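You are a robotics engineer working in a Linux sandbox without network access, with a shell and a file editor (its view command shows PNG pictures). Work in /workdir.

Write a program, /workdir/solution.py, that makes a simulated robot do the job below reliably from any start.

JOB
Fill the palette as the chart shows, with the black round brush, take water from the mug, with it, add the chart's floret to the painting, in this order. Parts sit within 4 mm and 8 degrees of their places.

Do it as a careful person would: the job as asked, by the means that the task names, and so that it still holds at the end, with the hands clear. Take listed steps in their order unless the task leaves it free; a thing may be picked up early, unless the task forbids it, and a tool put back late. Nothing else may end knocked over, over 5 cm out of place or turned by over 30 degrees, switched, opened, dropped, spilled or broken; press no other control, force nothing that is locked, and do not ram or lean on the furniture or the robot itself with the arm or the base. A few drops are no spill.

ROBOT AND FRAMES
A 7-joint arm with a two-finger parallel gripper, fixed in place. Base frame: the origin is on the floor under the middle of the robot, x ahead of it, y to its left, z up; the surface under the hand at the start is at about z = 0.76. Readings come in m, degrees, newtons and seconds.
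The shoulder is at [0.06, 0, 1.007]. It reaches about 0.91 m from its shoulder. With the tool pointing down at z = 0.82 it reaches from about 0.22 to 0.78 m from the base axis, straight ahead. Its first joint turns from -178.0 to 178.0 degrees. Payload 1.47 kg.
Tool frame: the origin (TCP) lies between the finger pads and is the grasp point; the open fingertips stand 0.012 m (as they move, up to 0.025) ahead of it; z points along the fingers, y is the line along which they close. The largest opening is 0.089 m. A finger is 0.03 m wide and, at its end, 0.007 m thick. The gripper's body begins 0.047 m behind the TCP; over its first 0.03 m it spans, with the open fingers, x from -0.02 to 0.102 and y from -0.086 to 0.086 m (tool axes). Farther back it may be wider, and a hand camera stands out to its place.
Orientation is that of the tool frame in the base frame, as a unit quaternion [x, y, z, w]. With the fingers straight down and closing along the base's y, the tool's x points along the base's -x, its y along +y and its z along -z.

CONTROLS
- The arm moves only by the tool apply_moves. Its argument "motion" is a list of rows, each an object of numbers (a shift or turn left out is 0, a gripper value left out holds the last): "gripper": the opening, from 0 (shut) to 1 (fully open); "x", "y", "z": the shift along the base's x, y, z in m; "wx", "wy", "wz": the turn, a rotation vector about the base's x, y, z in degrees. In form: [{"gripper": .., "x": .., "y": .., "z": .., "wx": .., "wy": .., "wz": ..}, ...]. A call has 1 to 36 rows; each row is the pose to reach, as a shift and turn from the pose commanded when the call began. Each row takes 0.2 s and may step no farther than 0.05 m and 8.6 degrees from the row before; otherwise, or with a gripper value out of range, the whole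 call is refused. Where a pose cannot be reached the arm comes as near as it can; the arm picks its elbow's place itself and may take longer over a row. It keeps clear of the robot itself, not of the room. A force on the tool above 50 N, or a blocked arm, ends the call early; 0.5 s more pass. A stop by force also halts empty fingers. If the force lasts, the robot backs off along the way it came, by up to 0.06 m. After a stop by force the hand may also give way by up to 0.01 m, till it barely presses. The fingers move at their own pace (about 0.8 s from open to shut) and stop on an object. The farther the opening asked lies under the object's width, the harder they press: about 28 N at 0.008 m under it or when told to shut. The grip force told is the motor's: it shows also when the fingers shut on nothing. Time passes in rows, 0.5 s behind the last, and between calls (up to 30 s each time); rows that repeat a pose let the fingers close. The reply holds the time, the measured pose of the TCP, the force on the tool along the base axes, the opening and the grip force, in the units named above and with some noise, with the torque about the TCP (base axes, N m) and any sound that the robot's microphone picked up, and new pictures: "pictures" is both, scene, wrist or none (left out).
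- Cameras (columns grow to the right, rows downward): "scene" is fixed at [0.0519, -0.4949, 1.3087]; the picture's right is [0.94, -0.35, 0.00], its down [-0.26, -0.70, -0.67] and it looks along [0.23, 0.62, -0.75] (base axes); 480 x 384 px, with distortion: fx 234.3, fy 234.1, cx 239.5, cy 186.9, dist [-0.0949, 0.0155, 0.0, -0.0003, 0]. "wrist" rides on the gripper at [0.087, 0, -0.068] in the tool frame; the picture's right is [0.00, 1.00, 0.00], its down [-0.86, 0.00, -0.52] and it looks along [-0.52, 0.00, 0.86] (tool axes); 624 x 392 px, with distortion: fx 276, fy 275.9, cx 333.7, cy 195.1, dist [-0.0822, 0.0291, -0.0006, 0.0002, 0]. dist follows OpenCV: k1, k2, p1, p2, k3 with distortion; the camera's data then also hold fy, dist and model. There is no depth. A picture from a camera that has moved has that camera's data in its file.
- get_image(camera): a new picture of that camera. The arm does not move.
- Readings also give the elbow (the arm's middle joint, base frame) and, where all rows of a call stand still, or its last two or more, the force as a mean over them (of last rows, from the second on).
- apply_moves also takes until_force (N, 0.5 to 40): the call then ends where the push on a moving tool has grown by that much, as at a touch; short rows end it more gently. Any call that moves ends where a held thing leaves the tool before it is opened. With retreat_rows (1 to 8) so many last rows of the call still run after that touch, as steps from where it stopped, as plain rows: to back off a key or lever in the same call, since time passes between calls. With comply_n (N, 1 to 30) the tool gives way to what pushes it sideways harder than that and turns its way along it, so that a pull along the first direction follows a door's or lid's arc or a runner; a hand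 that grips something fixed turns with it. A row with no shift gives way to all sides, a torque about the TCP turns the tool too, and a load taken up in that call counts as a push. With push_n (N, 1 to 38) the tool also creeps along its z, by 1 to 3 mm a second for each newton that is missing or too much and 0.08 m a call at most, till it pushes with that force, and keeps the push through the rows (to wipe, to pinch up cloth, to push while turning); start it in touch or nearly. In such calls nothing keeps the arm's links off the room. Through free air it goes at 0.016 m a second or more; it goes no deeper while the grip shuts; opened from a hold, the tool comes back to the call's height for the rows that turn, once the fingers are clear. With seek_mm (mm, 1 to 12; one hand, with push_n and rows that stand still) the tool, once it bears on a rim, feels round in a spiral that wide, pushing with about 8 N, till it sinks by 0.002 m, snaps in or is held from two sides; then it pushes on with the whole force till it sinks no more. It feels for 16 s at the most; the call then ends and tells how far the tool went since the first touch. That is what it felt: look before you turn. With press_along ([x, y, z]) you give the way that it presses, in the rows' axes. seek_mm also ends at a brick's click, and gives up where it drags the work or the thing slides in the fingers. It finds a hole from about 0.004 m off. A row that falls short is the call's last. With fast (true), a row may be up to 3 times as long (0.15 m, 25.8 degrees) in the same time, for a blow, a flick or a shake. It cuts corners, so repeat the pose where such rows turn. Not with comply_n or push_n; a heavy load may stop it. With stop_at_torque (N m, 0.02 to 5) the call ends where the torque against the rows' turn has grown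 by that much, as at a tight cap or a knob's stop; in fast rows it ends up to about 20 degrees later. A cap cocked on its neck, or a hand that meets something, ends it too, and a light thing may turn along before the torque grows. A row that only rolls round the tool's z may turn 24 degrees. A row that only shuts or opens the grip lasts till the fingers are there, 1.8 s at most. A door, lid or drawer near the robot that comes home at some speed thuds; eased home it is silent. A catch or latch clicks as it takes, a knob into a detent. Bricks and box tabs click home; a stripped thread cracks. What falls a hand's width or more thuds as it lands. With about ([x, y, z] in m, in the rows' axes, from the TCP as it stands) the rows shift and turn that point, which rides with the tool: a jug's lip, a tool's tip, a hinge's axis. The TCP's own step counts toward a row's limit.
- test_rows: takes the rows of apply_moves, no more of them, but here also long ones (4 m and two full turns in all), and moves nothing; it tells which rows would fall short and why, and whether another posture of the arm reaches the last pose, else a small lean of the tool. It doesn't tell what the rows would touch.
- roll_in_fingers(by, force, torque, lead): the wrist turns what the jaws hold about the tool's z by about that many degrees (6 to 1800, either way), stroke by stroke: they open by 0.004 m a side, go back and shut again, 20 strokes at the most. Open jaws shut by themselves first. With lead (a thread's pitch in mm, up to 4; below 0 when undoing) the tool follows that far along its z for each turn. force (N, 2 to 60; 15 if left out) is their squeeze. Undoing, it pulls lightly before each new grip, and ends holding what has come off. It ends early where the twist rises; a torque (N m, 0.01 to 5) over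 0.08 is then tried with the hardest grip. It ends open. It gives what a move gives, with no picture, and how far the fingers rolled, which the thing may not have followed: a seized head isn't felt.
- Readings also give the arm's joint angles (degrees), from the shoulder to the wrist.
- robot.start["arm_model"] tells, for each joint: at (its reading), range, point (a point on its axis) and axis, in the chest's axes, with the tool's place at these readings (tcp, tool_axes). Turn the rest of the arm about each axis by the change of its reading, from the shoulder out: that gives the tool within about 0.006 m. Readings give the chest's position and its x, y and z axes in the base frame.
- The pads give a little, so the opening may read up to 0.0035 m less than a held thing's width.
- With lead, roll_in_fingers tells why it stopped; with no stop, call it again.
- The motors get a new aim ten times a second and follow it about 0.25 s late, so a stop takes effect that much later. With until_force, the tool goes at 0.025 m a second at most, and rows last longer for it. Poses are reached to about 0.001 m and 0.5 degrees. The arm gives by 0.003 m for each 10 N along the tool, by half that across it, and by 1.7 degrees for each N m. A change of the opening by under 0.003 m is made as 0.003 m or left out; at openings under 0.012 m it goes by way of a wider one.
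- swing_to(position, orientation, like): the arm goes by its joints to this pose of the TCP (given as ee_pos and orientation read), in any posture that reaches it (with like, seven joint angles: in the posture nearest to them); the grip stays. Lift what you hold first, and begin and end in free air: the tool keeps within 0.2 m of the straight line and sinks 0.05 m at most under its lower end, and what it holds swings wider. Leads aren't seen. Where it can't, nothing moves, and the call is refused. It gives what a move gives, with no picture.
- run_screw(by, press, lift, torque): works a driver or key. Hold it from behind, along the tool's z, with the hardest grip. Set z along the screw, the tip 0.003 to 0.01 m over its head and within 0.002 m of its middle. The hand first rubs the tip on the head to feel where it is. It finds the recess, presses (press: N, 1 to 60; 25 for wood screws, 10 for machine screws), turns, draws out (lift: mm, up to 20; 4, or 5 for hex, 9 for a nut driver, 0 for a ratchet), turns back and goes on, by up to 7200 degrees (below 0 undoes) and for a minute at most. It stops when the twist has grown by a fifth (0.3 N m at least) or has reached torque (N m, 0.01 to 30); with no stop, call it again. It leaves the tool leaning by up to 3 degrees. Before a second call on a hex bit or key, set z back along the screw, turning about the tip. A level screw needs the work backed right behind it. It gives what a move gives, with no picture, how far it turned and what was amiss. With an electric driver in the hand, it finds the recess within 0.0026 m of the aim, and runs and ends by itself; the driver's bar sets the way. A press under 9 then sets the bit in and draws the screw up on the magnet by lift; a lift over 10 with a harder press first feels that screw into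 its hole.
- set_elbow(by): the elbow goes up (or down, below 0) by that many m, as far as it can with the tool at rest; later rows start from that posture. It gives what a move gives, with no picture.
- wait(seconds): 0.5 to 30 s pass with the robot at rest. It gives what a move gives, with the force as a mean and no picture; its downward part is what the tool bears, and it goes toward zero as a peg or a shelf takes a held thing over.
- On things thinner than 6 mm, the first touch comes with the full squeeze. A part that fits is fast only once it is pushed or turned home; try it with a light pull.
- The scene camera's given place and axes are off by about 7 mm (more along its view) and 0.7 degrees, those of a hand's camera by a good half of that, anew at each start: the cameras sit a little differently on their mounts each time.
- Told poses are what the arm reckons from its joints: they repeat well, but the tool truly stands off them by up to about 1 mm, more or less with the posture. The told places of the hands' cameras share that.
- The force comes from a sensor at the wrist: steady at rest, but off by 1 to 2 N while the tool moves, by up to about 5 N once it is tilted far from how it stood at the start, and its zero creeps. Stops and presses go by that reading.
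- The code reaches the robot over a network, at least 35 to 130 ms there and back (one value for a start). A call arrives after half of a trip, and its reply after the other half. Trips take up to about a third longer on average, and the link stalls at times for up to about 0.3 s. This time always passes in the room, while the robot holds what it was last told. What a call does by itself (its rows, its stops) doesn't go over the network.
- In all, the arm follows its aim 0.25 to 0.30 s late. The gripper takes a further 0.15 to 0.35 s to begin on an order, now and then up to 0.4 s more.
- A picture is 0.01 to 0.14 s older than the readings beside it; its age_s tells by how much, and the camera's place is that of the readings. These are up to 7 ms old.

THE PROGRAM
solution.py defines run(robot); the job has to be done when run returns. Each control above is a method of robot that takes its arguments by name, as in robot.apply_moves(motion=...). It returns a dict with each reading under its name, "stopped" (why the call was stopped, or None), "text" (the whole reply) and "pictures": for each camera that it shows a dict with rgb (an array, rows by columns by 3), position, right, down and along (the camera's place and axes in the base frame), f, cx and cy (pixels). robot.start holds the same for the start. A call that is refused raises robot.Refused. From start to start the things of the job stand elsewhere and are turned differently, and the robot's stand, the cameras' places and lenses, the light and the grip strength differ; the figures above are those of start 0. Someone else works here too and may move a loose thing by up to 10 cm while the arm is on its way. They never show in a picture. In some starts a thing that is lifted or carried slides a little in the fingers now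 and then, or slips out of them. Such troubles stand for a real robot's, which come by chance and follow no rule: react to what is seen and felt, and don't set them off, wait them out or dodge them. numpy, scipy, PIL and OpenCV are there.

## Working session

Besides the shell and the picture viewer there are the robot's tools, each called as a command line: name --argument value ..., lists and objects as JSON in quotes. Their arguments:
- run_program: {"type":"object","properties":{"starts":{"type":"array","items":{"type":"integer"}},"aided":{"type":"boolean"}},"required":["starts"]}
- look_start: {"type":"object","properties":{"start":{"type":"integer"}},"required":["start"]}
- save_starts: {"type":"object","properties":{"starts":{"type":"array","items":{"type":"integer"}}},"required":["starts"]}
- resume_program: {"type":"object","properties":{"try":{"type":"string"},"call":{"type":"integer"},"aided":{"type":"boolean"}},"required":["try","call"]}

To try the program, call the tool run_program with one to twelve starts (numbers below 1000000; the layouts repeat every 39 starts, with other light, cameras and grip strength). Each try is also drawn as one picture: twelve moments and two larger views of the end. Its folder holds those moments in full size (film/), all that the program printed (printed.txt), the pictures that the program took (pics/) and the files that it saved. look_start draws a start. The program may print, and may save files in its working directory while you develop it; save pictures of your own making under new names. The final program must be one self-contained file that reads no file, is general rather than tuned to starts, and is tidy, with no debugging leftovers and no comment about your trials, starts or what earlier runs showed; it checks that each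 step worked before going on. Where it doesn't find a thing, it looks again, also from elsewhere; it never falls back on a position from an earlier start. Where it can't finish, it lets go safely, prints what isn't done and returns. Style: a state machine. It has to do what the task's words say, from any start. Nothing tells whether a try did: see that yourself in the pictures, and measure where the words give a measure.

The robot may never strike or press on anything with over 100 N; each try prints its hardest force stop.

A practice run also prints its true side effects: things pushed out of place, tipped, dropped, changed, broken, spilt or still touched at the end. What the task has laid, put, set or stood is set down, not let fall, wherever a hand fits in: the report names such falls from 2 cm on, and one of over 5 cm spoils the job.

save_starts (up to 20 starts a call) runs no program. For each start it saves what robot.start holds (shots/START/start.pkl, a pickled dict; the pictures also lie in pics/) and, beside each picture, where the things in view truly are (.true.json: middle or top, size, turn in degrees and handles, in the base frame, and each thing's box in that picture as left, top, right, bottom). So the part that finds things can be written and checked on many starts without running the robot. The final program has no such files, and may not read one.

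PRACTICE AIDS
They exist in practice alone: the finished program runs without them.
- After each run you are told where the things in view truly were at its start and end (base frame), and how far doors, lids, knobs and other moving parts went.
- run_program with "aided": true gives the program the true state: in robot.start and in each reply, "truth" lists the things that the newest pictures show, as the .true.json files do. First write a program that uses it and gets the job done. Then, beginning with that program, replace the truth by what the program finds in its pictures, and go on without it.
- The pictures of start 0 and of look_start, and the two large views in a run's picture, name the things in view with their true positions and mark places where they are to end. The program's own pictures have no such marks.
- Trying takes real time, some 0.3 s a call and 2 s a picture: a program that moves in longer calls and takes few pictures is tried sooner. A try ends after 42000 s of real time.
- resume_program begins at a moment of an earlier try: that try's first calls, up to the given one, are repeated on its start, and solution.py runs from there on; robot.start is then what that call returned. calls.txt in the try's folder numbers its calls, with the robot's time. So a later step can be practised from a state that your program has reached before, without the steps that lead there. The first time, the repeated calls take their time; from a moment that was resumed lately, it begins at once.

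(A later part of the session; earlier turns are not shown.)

View /workdir/v/a.png

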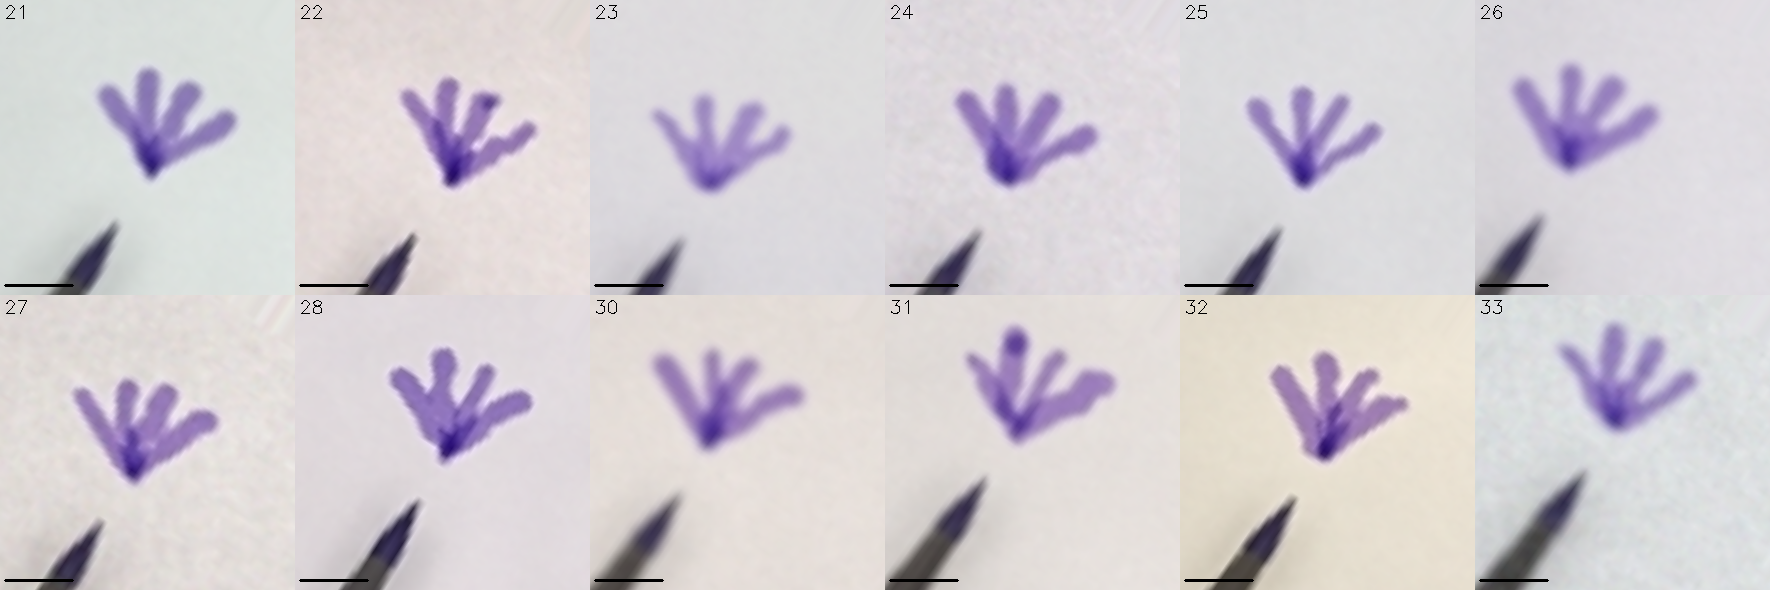

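```bash
cd /workdir && ls src dev && wc -l src/* && cat dev/build.sh
```

```text
dev:
P3.npy
build.sh
chk.py
creep.py
e1.py
ed.py
exp1.py
exp2.py
exp3.py
fitpal.py
florets.py
g1.py
g2.py
g3.py
g4.py
g5.py
g6.py
g7.py
g8.py
g9.py
geo.py
kin.py
lib0.py
mont.py
rec.py
show.py
sol.py
sol2.py
sol_old.py
t1.py
t10.py
t11.py
t12.py
t13.py
t14.py
t15.py
t16.py
t17.py
t18.py
t19.py
t2.py
t3.py
t4.py
t5.py
t6.py
t7.py
t8.py
t9.py
truth.py

src:
10_base.py
20_palette.py
30_pans.py
40_chart.py
45_mug.py
50_brush.py
60_sheet.py
70_arm.py
80_job.py
  214 src/10_base.py
  177 src/20_palette.py
  115 src/30_pans.py
   63 src/40_chart.py
   26 src/45_mug.py
  111 src/50_brush.py
   55 src/60_sheet.py
  140 src/70_arm.py
  607 src/80_job.py
 1508 total
#!/bin/sh
# build.sh [dev]: concatenate sources
cd /workdir; cat src/[0-9]*.py > dev/sol.py
if [ -n "$1" ]; then cat dev/sol.py dev/$1.py > solution.py; else cp dev/sol.py solution.py; fi
sed -i "1i def LOG(*a): pass" dev/sol.py
```

```bash
cd /workdir && cat src/80_job.py
```

```text
# ---------------------------------------------------------------- the job

PAN_LEAN = 20.0  # keeps the hand's body over the mug's rim, and the held pan in full view
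PAN_OPENING = 0.027
PAN_SQUEEZE = 0.013
PAN_RELEASE = 0.024
PAN_GRIP_DEPTH = 0.0065  # of the fingers' lowest corner under the paint's face
PAN_GRIP_BACK = 0.008  # of that corner behind the pan's middle
RESCUE_GRIPS = ((0, 0.008, 0.027), (90, 0.010, 0.038), (-90, 0.010, 0.038), (0, -0.004, 0.024),
                (0, 0.018, 0.024))  # the turn from the pan's length, the corner's place, the opening
SEATED_FACE = FLOOR_HEIGHT + PAN_HEIGHT - DIVIDER_HEIGHT  # a seated pan's paint over the dividers
CARRY = 0.027  # a carried pan's paint over the desk
HOVER = 0.045  # of the fingers over the desk, between pans
BRUSH_LEAN = 55.0  # so that the brush slants down like a pen once the tool is upright
BRUSH_OPENING = 0.022
BRUSH_GRIP = np.array([-0.0075, 0.0, 0.016])  # where the brush's axis crosses the pads
GRIP_TO_BUTT = 0.064
STEADY = 0.0008  # the brush's point is seen again within this, unless it has slid
DIP = 0.016  # of the brush's point under the water
BEND = 2100  # pixels that the brush's point shifts in the picture for each metre of press
PRESS = 0.0022  # how far the tuft is pressed onto the paper
TRIES = 4  # a step may go wrong this often
VISITS = 20  # and be taken this often in all


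class State(Enum):
    FIND_PALETTE = auto()
    MEASURE_CAMERA = auto()
    READ_CHART = auto()
    FIND_PANS = auto()
    GRIP_PAN = auto()
    SEAT_PAN = auto()
    RESCUE_PAN = auto()
    SET_PAN_DOWN = auto()
    FEEL_PAPER = auto()
    GRIP_BRUSH = auto()
    WET_BRUSH = auto()
    LOAD_BRUSH = auto()
    GAUGE_TUFT = auto()
    PLAN_FLORET = auto()
    PAINT_STROKE = auto()
    PUT_BRUSH_BACK = auto()
    LET_GO = auto()
    RETREAT = auto()
    DONE = auto()


PAN_STATES = (State.FIND_PANS, State.GRIP_PAN, State.SEAT_PAN, State.RESCUE_PAN, State.SET_PAN_DOWN)
BRUSH_STATES = (State.WET_BRUSH, State.LOAD_BRUSH, State.GAUGE_TUFT, State.PLAN_FLORET,
                State.PAINT_STROKE, State.PUT_BRUSH_BACK)


class Job:
    """Each state is the method of its name; it gives the next state or raises Trouble."""

    def __init__(self, robot):
        self.arm = Arm(robot)
        self.visits, self.troubles = Counter(), Counter()
        self.survey = None
        self.palette = None
        self.desk_touches = []
        self.tones = None  # the chart's colours, slot by slot
        self.violet = None  # the violet pan's slot
        self.loose = {}  # the pans that are yet to be seated, by their slots
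        self.doubted = set()  # slots whose pans may lie askew
        self.slot = None
        self.rescues = 0
        self.spare = None  # a bare place on the desk
        self.filled = False
        self.paper_z = None
        self.sheet = None
        self.foot = None  # of the floret
        self.brush_rest = None  # the brush as it first lay
        self.grip = self.tip = None  # of the held brush, in the tool frame
        self.wet = False
        self.strokes = list(FAN)
        self.brush_out = False

    @property
    def desk_z(self):
        return float(np.median(self.desk_touches or [DESK_Z]))

    def step(self, state):
        self.visits[state, self.slot] += 1
        if self.visits[state, self.slot] > VISITS:
            raise Trouble("this step keeps coming round")
        return getattr(self, state.name.lower())()

    def recover(self, state):
        """The state that follows trouble in `state`."""
        self.troubles[state, self.slot] += 1
        if state in (State.LET_GO, State.RETREAT):
            return State(state.value + 1)
        if self.troubles[state, self.slot] >= TRIES:
            return State.LET_GO
        if state is State.MEASURE_CAMERA:
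            return State.FIND_PALETTE
        if state in PAN_STATES:
            return State.SET_PAN_DOWN if self.arm.holds else State.FIND_PANS
        if state in BRUSH_STATES and not self.arm.holds:
            return State.GRIP_BRUSH
        if state in (State.GRIP_BRUSH, State.PAINT_STROKE) and self.arm.holds:
            return State.WET_BRUSH if self.strokes else State.PUT_BRUSH_BACK
        return state

    def undone(self):
        steps = {"filling the palette": not self.filled, "taking water from the mug": not self.wet,
                 "painting the floret": self.strokes, "putting the brush back": self.brush_out}
        return [step for step, left in steps.items() if left]

    # ---- looking about

    def search(self, finder, near, distance):
        """The first thing that `finder` finds in views from over `near` and from round about it."""
        for x, y in ((0, 0), (-0.06, 0.1), (-0.06, -0.12), (-0.16, 0), (0, 0.24), (0, -0.26), (-0.28, 0)):
            found = finder(self.arm.look_at(at_height(near + [x, y, 0], self.desk_z), distance))
            if found is not None:
                return found
        return None

    def find_palette(self):
        arm = self.arm
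        arm.face_forward()
        arm.set_opening(PAN_SQUEEZE)
        for x, y in ((0.5, 0.04), (0.55, 0.25), (0.55, -0.2), (0.7, 0.0), (0.38, 0.0)):
            self.survey = arm.look_at(np.array([x, y, DESK_Z]), 0.35)
            self.palette = find_palette(self.survey)
            if self.palette:
                return State.MEASURE_CAMERA
        raise Trouble("the palette is not to be seen")

    def measure_camera(self):
        """Fits the camera's mount to four views of the palette, a touch on it and the fingers."""
        arm = self.arm
        views, palettes = [], []
        for turn, lean in ((0, 40), (-65, 0), (65, 0), (0, PAN_LEAN)):
            views.append(arm.look_at(self.palette.centre, 0.19, self.palette.yaw + turn, lean))
            palettes.append(find_palette(views[-1], self.palette))
            if palettes[-1] is None:
                raise Trouble("the palette is not where it was")
        mount, palette, play = measure_mount(views, palettes, arm.mount)
        if play > 0.0025:
            raise Trouble("the views of the palette disagree")
        arm.raise_elbow()
        arm.mount, arm.point = mount, FINGER_CORNER
        rail = palette.place([-0.0023, 0.0, 0.0])
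        arm.move((rail + 0.007 * UP, tool_axes(palette.yaw, PAN_LEAN)))
        if not arm.feel(rail - 0.006 * UP):
            raise Trouble("the palette is not to be felt")
        self.palette = Palette(at_height(palette.centre, arm.place[2]), palette.yaw)
        self.desk_touches = [arm.place[2] - DIVIDER_HEIGHT]
        arm.mount[:3] += (arm.place[2] - palette.centre[2]) * arm.axes[2]
        self.survey.remount(arm.mount)
        LOG('fing', self.survey.finger_offset() * 1e3, 'dz', (arm.place[2] - palette.centre[2]) * 1e3)
        arm.mount[1] -= self.survey.finger_offset()
        LOG('cal', arm.mount * 1e3, palette.centre * 1e3, palette.yaw, play, arm.place[2])
        return State.READ_CHART

    def read_chart(self):
        for turn, distance in ((-8, 0.36), (-30, 0.36), (20, 0.36), (-8, 0.44)):
            heading = self.palette.yaw + turn
            target = self.palette.centre + 0.36 * toward(heading) + 0.06 * UP
            swatches = read_chart(self.arm.look_at(target, distance, heading, 80))
            if swatches:
                self.tones, self.violet = swatches[0], violet_swatch(swatches[1])
                return State.FIND_PANS
        raise Trouble("the chart is not to be read")

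    def locate_palette(self, view):
        """Updates the palette's pose from a view; tells whether it still was about in its place."""
        palette = find_palette(view, self.palette)
        stayed = palette is not None and apart(palette.centre, self.palette.centre) < 0.006
        if not stayed:
            palette = self.search(find_palette, self.palette.place([-0.08, 0, 0]), 0.35)
        if palette is None:
            raise Trouble("the palette is not to be seen")
        self.palette = Palette(at_height(palette.centre, self.desk_z + DIVIDER_HEIGHT), palette.yaw)
        return stayed

    # ---- filling the palette

    def seated(self, slot, pan):
        return (apart(pan.centre, self.palette.slot(slot)) < 0.0035
                and abs(wrap(pan.yaw - self.palette.yaw, 180)) < 7)

    def find_pans(self):
        """Takes stock of all twelve pans, in the palette or out of it."""
        arm, sightings = self.arm, []
        spots = ((-0.06, 0), (-0.07, 0.17), (-0.05, -0.17), (-0.17, -0.12), (-0.17, 0.12),
                 (0.05, 0.25), (0.05, -0.2))
        for count, (x, y) in enumerate(spots, start=1):
            view = arm.look_at(self.palette.place([x, y, 0]), 0.28)
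            if count == 1:
                self.locate_palette(view)
            if count == 2:
                plan = Plan(view, self.palette.place([-0.1, 0, -DIVIDER_HEIGHT]), (0.06, 0.12), 0.002)
                points, room = plan.bare_spots(~self.palette.covers(plan.points))
                self.spare = points[room.argmax()]
            for pan in find_pans(view, at_height(view.eye, self.desk_z + PAN_HEIGHT), (0.22, 0.3)):
                same = [seen for seen in sightings if apart(seen[0].centre, pan.centre) < 0.013]
                if same:
                    same[0].append(pan)
                else:
                    sightings.append([pan])
            colours = [np.mean([pan.colour for pan in seen], axis=0) for seen in sightings]
            pans = {slot: sightings[index][0] for slot, index in pair_colours(self.tones, colours).items()}
            self.loose = {slot: pan for slot, pan in pans.items()
                          if slot in self.doubted or not self.seated(slot, pan)}
            LOG('pans', count, len(sightings), len(pans), list(self.loose))
            self.filled = len(pans) == len(self.tones) and not self.loose
            if self.filled:
                return State.FEEL_PAPER if self.strokes else State.RETREAT
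            if len(pans) == len(self.tones) and count >= 3:
                return self.next_pan()
        raise Trouble("some pans are not to be seen")

    def next_pan(self):
        if not self.loose:
            return State.FIND_PANS
        astray = [slot for slot, pan in self.loose.items()
                  if slot in self.doubted or self.palette.covers(pan.centre, 0.01)]
        self.slot = min(astray or self.loose)
        return State.RESCUE_PAN if astray else State.GRIP_PAN

    def aim_at_pan(self, heading, back=PAN_GRIP_BACK):
        """The tool's axes for a grip on a pan; moves then steer the middle of that pan's face."""
        axes = tool_axes(heading, PAN_LEAN)
        self.arm.point = FINGER_CORNER + (back * toward(heading) + PAN_GRIP_DEPTH * UP) @ axes
        return axes

    def grip_pan(self):
        arm, pan = self.arm, self.loose.pop(self.slot)
        arm.raise_elbow(drift=30.0)
        axes = self.aim_at_pan(pan.yaw)
        hover = at_height(pan.centre, self.desk_z + HOVER)
        view = arm.move(arm.rise(hover[2]), (hover, axes), opening=PAN_OPENING, look=True)
        pan = fit_pan(view, pan.centre, pan.yaw)
        self.doubted.add(self.slot)
        if pan is None:
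            raise Trouble("the pan is not where it was")
        arm.move((pan.centre + 0.010 * UP, self.aim_at_pan(pan.yaw)))
        early = arm.touch(pan.centre, 0.006)
        LOG('touch', self.slot, early * 1e3)
        if early > 0:
            raise Trouble("the fingers do not get down beside the pan")
        self.desk_touches.append(arm.place[2] - PAN_GRIP_DEPTH)
        arm.set_opening(PAN_SQUEEZE, lift=PAN_HEIGHT - PAN_GRIP_DEPTH)
        if not arm.holds or arm.opening > 0.022:
            raise Trouble("the fingers missed the pan")
        return State.SEAT_PAN

    def seat_pan(self):
        """Lets go only when the fingers reach the dividers, for then the pan is between them."""
        arm = self.arm
        for nudge in ((0, 0), (0, 0), (0, 0.001), (0, -0.001), (0.0012, 0), (-0.0012, 0)):
            seat = self.palette.slot(self.slot) + PAN_GRIP_DEPTH * UP
            over = at_height(seat, self.desk_z + CARRY)
            view = arm.move(arm.rise(over[2]), (over, self.aim_at_pan(self.palette.yaw)),
                            (seat + 0.009 * UP, None), pace=0.03, look=True)
            slide = pan_slide(view, arm.place, self.palette.yaw)
            LOG('held', arm.opening, slide if slide is None else slide * 1e3)
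            if not arm.holds or slide is None:
                raise Trouble("the pan slipped in the fingers")
            if not self.locate_palette(view):
                continue
            shift = spin(self.palette.yaw) @ [nudge[0] - slide.mean(), nudge[1], PAN_GRIP_DEPTH]
            seat = self.palette.slot(self.slot) + shift
            arm.move((seat + 0.006 * UP, self.aim_at_pan(self.palette.yaw)))
            early = arm.touch(seat, 0.0008)
            LOG('seat', (arm.place - seat) * 1e3)
            if early < 0.0013:
                break
        else:
            raise Trouble("the pan does not go into its slot")
        arm.set_opening(PAN_RELEASE, lift=0.0007 - min(early, 0))
        view = arm.move(arm.rise(self.desk_z + HOVER), look=True)
        self.locate_palette(view)
        face = self.palette.slot(self.slot) + SEATED_FACE * UP
        pan = fit_pan(view, face, self.palette.yaw, slack=0.002)
        LOG('seated', pan and (pan.centre - face) @ spin(self.palette.yaw) * 1e3, self.palette.centre * 1e3)
        if pan is None or not self.seated(self.slot, pan):
            raise Trouble("the pan does not sit in its slot")
        self.doubted.discard(self.slot)
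        return self.next_pan()

    def rescue_pan(self):
        """Takes up a pan that may lie tilted, on something or hemmed in, by any grip that holds."""
        arm, last = self.arm, self.loose.pop(self.slot)
        arm.point = FINGER_CORNER
        view = arm.look_at(last.centre, 0.19)
        pans = find_pans(view, last.centre + 0.004 * UP, 0.04, slack=0.003)
        match = pair_colours([self.tones[self.slot]], [pan.colour for pan in pans])
        LOG('rescue', self.slot, match and pans[match[0]])
        if not match:
            raise Trouble("the pan is not where it was")
        pan = pans[match[0]]
        hover = at_height(pan.centre, self.desk_z + 0.034)
        if self.seated(self.slot, pan):
            face = self.palette.slot(self.slot) + SEATED_FACE * UP
            arm.move((hover, tool_axes(pan.yaw, PAN_LEAN)), (face + 0.008 * UP, None), opening=0.008)
            early = arm.touch(face, 0.003)
            LOG('top', early * 1e3)
            if early < 0.0015:
                self.doubted.discard(self.slot)
                return self.next_pan()
        for _ in RESCUE_GRIPS:
            turn, back, opening = RESCUE_GRIPS[self.rescues % len(RESCUE_GRIPS)]
            self.rescues += 1
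            heading = wrap(pan.yaw + turn) if abs(pan.yaw + turn) < 120 else wrap(pan.yaw + turn, 180)
            axes = self.aim_at_pan(heading, back)
            arm.move(arm.rise(hover[2]), (hover, axes), opening=opening)
            arm.touch(at_height(hover, self.desk_z), 0.0)
            arm.set_opening(PAN_SQUEEZE, lift=0.0007 + finger_reach(0.02) - finger_reach(opening))
            LOG('  grip', turn, back, (arm.place[2] - self.desk_z - PAN_GRIP_DEPTH) * 1e3, arm.opening)
            if arm.holds:
                return State.SET_PAN_DOWN
        raise Trouble("the pan is not to be gripped")

    def set_pan_down(self):
        """Stands the held pan on the bare desk, from where it can be gripped afresh."""
        arm = self.arm
        heading = self.palette.yaw
        if arm.opening > 0.025:
            heading += np.copysign(90, bearing(arm.axes[:, 0]))
        over = at_height(self.spare, max(arm.place[2] + 0.014, self.desk_z + CARRY))
        arm.move(arm.rise(over[2]), (over, tool_axes(heading, PAN_LEAN)), pace=0.03)
        arm.touch(self.spare, 0.0)
        arm.set_opening(arm.opening + 0.012)
        self.doubted.discard(self.slot)
        self.rescues = 0
        return State.FIND_PANS

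    # ---- taking up the brush

    def locate_sheet(self):
        """The painting, and a map of it."""
        def finder(view):
            sheet = find_sheet(view, self.desk_z)
            return (sheet, Plan(view, sheet.centre, 0.11, 0.001)) if sheet else None

        found = self.search(finder, self.palette.place([0.16, -0.07, 0]), 0.32)
        if found is None:
            raise Trouble("the painting is not to be seen")
        return found

    def bare_paper(self, sheet, plan):
        """The roomiest bare spot of the painting that an upright tool reaches."""
        points, room = plan.bare_spots(sheet.margin(plan.points) > 0)
        too_far = np.maximum(np.linalg.norm((points - SHOULDER)[:, :2], axis=1) - 0.72, 0)
        if self.brush_rest:
            room = np.minimum(room, abs(np.cross(points - self.brush_rest.butt, self.brush_rest.way)[:, 2]))
        best = (room - 0.5 * too_far).argmax()
        LOG('sheet', sheet.centre * 1e3, sheet.yaw, points[best] * 1e3, room[best])
        if room[best] < 0.02:
            raise Trouble("the painting has no bare place for the floret")
        return points[best]

    def feel_paper(self):
        arm = self.arm
        sheet, plan = self.locate_sheet()
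        spot = self.bare_paper(sheet, plan)
        arm.raise_elbow()
        arm.point = FINGER_CORNER
        axes = tool_axes(bearing(spot), PAN_LEAN)
        arm.move((spot + 0.05 * UP, axes), opening=PAN_SQUEEZE)
        heights = []
        for _ in range(3):
            arm.move((spot + 0.007 * UP, axes), pace=0.015)
            heights.append(arm.touch(spot, 0.008))
        LOG('paper', np.array(heights) * 1e3, spot * 1e3, self.desk_z * 1e3)
        if abs(np.median(heights)) > 0.005:
            raise Trouble("the paper is not to be felt")
        self.paper_z = spot[2] + np.median(heights)
        return State.GRIP_BRUSH

    def locate_brush(self):
        z = self.desk_z + 0.013
        brush = self.search(lambda view: find_brush(view, z), self.palette.place([0.1, 0.0, 0]), 0.3)
        if brush is None:
            raise Trouble("the black brush is not to be seen")
        return brush

    def grip_brush(self):
        arm = self.arm
        arm.move(arm.rise(self.desk_z + OVER_ALL), opening=PAN_SQUEEZE)
        brush = self.locate_brush()
        heading = wrap(bearing(brush.way), 180)
        views = [arm.look_at(brush.middle + spin(heading) @ [-0.058, side, 0], 0.27, heading)
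                 for side in (-0.085, 0.085)]
        sightings = [trace_brush(view, brush.middle, heading) for view in views]
        if not all(sightings):
            raise Trouble("the brush is not where it was")
        brush = cross_sightings(views, sightings)
        LOG('brush', brush.butt * 1e3, brush.tip * 1e3)
        grip = brush.butt + GRIP_TO_BUTT * brush.way
        axes = tool_axes(bearing(brush.way), BRUSH_LEAN)
        arm.point = BRUSH_GRIP
        view = arm.move((at_height(grip, arm.place[2]), axes), (grip + 0.022 * UP, None),
                        opening=BRUSH_OPENING, look=True)
        LOG('pregrip', view.project(brush.tip), tuft_pixel(view, view.project(brush.tip)))
        met = arm.feel(grip, pace=0.002)
        LOG('gripb', met, (arm.place - grip) * 1e3)
        if arm.place[2] > grip[2] + 0.010:
            raise Trouble("the fingers do not get down beside the brush")
        arm.set_opening(0.0, lift=0.001 * met)
        if not arm.holds:
            raise Trouble("the fingers missed the brush")
        self.brush_rest, self.brush_out = self.brush_rest or brush, True
        self.grip, self.tip = (np.array([grip, brush.tip]) - arm.tcp) @ arm.axes * [1, 0, 1]
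        arm.move(arm.rise(self.desk_z + 0.06), pace=0.015)
        return State.WET_BRUSH if self.strokes else State.PUT_BRUSH_BACK

    def carry_tuft(self, goal, axes):
        """Takes the brush's point up, across and down to `goal`, and looks."""
        arm = self.arm
        arm.point = self.tip
        z = max(goal[2], arm.place[2])
        view = arm.move(arm.rise(z), (at_height(goal, z), axes), (goal, None), pace=0.03, look=True)
        if not arm.holds:
            raise Trouble("the brush slipped out of the fingers")
        return view

    def sight_tuft(self, goal, heading):
        """Finds the brush's point anew, over pale ground about `goal`; tells how far it has slid."""
        for x, y in ((0, 0), (0, 0.014), (0, -0.014), (0.025, 0), (0.05, 0.014), (-0.02, 0.028)):
            view = self.carry_tuft(goal + spin(heading) @ [x, y, 0], tool_axes(heading, 0))
            pixel = tuft_pixel(view, view.project(self.arm.place))
            if pixel is not None:
                break
        else:
            raise Trouble("the brush's point is not to be seen")
        eye, ray = view.to_tool(view.eye), view.rays(pixel) @ view.tool
        nearest = eye + (self.grip - eye) @ ray * ray
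        tip = nearest + ray * np.sqrt(abs(sum((self.tip - self.grip) ** 2 - (nearest - self.grip) ** 2)))
        tip[1] = 0
        slid = np.linalg.norm(tip - self.tip)
        LOG('tuft', pixel, tip * 1e3, slid * 1e3)
        self.arm.point = self.tip = tip
        return slid

    def sight_over_lid(self):
        """Locates the palette and sights the tuft over its lid; gives the dabbing spot and the slide."""
        for _ in range(2):
            view = self.carry_tuft(self.palette.place([0.09, 0, 0.045]), tool_axes(self.palette.yaw, 0))
            if self.locate_palette(view):
                self.arm.raise_elbow()
                well = dabbing_spot(view, self.palette)
                return well, self.sight_tuft(well + 0.035 * UP, self.palette.yaw)
        raise Trouble("the palette is not where it was")

    # ---- water and paint

    def plan_dip(self, mug):
        """The tool's axes, and the places of the brush's point over the mug and in its water."""
        heading, sunk = bearing(mug - SHOULDER), MUG_HEIGHT - WATER_HEIGHT + DIP
        entry = at_height(mug - 0.012 * toward(heading), self.desk_z + MUG_HEIGHT + 0.03)
        for lean in range(8, 20, 2):
            axes = tool_axes(heading, lean)
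            way = axes @ unit(self.tip - self.grip)
            dip = at_height(mug - way / way[2] * (sunk / 2 + 0.002), self.desk_z + MUG_HEIGHT - sunk)
            if all(reachable(point - axes @ self.tip, axes) for point in (entry, dip)):
                break
        return axes, entry, dip

    def wet_brush(self):
        arm = self.arm
        self.sight_over_lid()
        mug = self.search(lambda view: find_mug(view, self.desk_z), self.palette.place([0.19, -0.08, 0]), 0.34)
        for _ in range(3):
            if mug is None:
                raise Trouble("the mug is not to be seen")
            axes, entry, dip = self.plan_dip(mug)
            aim, mug = mug, find_mug(self.carry_tuft(entry, axes), self.desk_z)
            LOG('mug', aim * 1e3, None if mug is None else mug * 1e3, np.degrees(np.arcsin(axes[2, 0])))
            if mug is not None and apart(aim, mug) < 0.008:
                break
        else:
            raise Trouble("the mug is not where it was")
        dip = self.plan_dip(mug)[2]
        met = arm.feel(dip, pace=0.004)
        LOG('dip', met, (arm.place - dip) * 1e3)
        self.wet = arm.holds and not met and arm.place[2] < dip[2] + DIP / 3
        arm.move((entry, None), pace=0.01)
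        if not self.wet:
            raise Trouble("the tuft did not get into the water")
        return State.LOAD_BRUSH

    def load_brush(self):
        """Rubs the wet tuft over the violet pan, unless it slid so far that it may have missed the water."""
        if self.sight_over_lid()[1] > 0.012:
            return State.WET_BRUSH
        face = self.palette.slot(self.violet) + SEATED_FACE * UP
        rub = [(face + spin(self.palette.yaw) @ [x, 0, z], None)
               for x, z in ((0.007, 0.004), (0.004, -0.0025), (-0.007, -0.0025), (-0.007, 0.004))]
        self.arm.move((face + 0.02 * UP, None))
        self.arm.move(*rub * 2, pace=0.003)
        return State.GAUGE_TUFT

    def gauge_tuft(self):
        """Finds the height of the brush's point by how the tuft bends on a mixing well of the lid."""
        arm, rows = self.arm, []
        well = self.sight_over_lid()[0]
        for height in (0.012, 0.006, *np.arange(0.003, -0.008, -0.001)):
            view = arm.move((well + height * UP, tool_axes(self.palette.yaw, 0)), pace=0.003, look=True)
            pixel = tuft_pixel(view, view.project(arm.place))
            LOG('  g', round(height * 1e3, 2), round((view.from_tool(self.tip)[2] - well[2]) * 1e3, 2), pixel)
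            if pixel is None:
                raise Trouble("the brush's point is not to be seen")
            rows.append(pixel[1])
            pressed = (rows[0] - rows[-1]) / BEND
            if pressed > 0.0012:
                break
        else:
            raise Trouble("the tuft does not touch the lid")
        sight = self.tip - arm.mount[:3] * [1, 0, 1]
        self.tip = self.tip + sight / sight[2] * (view.from_tool(self.tip)[2] - well[2] + pressed)
        LOG('tip', self.tip * 1e3, arm.reply['joint angles'])
        if pressed > 0.004:
            raise Trouble("the tuft met the lid early")
        return State.PLAN_FLORET

    # ---- the floret

    def plan_floret(self):
        """Chooses the floret's foot; that of a begun floret goes with the painting."""
        sheet, plan = self.locate_sheet()
        closer = find_sheet(self.arm.look_at(sheet.centre - 0.03 * toward(sheet.yaw), 0.23), self.desk_z)
        LOG('closer', closer and (closer.centre - sheet.centre) * 1e3)
        if closer is None or apart(closer.centre, sheet.centre) > 0.005:
            sheet, plan = self.locate_sheet()
        if len(self.strokes) == len(FAN):
            self.foot = at_height(self.bare_paper(sheet, plan), self.paper_z)
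        elif apart(sheet.centre, self.sheet.centre) > 0.005:
            self.foot = sheet.centre + spin(sheet.yaw - self.sheet.yaw) @ (self.foot - self.sheet.centre)
        self.sheet = sheet
        return State.PAINT_STROKE

    def paint_stroke(self):
        """Pulls one stroke down to the foot, with the tuft trailing."""
        arm, yaw = self.arm, self.sheet.yaw + self.strokes[0]
        heading = (yaw + self.sheet.yaw) / 2
        hover = self.foot - 0.009 * toward(heading) + 0.03 * UP
        if self.sight_tuft(hover, heading) > STEADY:
            return State.GAUGE_TUFT
        line = [(self.foot + run * toward(yaw) + z * UP, tool_axes(heading, 0)) for run, z in (
            (STROKE_LENGTH + 0.005, 0.005), (STROKE_LENGTH - PRESS, -PRESS), (0, -PRESS), (0, 0.005))]
        arm.move(line[0], pace=0.006)
        arm.move(*line[1:], pace=0.0025)
        LOG('foot', self.foot * 1e3, yaw)
        length = stroke_length(self.carry_tuft(hover, tool_axes(heading, 6)), self.foot, yaw)
        LOG('stroke', length, arm.reply['joint angles'])
        if length < 0.010:
            raise Trouble("a stroke left too short a line")
        self.strokes.pop(0)
        return State.PAINT_STROKE if self.strokes else State.PUT_BRUSH_BACK

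    # ---- clearing away

    def lay_brush(self):
        """Lays the brush where it first lay, butt first, so that the tuft stays off the paper."""
        arm, rest = self.arm, self.brush_rest
        held = self.tip - self.grip
        lean = 91.5 + max(rest.slope, 0) - np.degrees(np.arctan2(held[0], held[2]))
        grip = rest.tip - rest.way * np.linalg.norm(held)
        arm.point = self.grip
        z = max(arm.place[2], self.desk_z + 0.06)
        arm.move(arm.rise(z), (at_height(grip, z), tool_axes(bearing(rest.way), min(lean, 66))),
                 (grip + 0.012 * UP, None), pace=0.02)
        met = arm.feel(grip - 0.012 * UP, force=2.5)
        LOG('down', met, (arm.place - grip) * 1e3, lean)
        arm.set_opening(BRUSH_OPENING)
        arm.move(arm.rise(self.desk_z + 0.06), pace=0.015)

    def put_brush_back(self):
        if self.arm.holds:
            self.sight_tuft(self.foot - 0.009 * toward(self.sheet.yaw) + 0.045 * UP, self.sheet.yaw)
            self.lay_brush()
        brush, rest = self.locate_brush(), self.brush_rest
        LOG('back', (brush.middle - rest.middle) * 1e3, bearing(brush.way) - bearing(rest.way))
        if apart(brush.middle, rest.middle) > 0.03 or brush.way @ rest.way < 0.94:
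            raise Trouble("the brush does not lie in its place")
        self.brush_out = False
        return State.FIND_PANS

    def let_go(self):
        """Sets down what the fingers hold when the job cannot go on."""
        if self.arm.holds and self.brush_out:
            self.lay_brush()
            self.brush_out = False
        elif self.arm.holds:
            self.set_pan_down()
        return State.RETREAT

    def retreat(self):
        self.arm.move(self.arm.rise(self.desk_z + OVER_ALL))
        return State.DONE


def run(robot):
    job, state = Job(robot), State.FIND_PALETTE
    while state is not State.DONE:
        try:
            state = job.step(state)
        except (Trouble, robot.Refused) as trouble:
            print(f"{state.name}: {trouble}")
            state = job.recover(state)
    print(f"Not done: {', '.join(job.undone())}." if job.undone() else "The job is done.")
```

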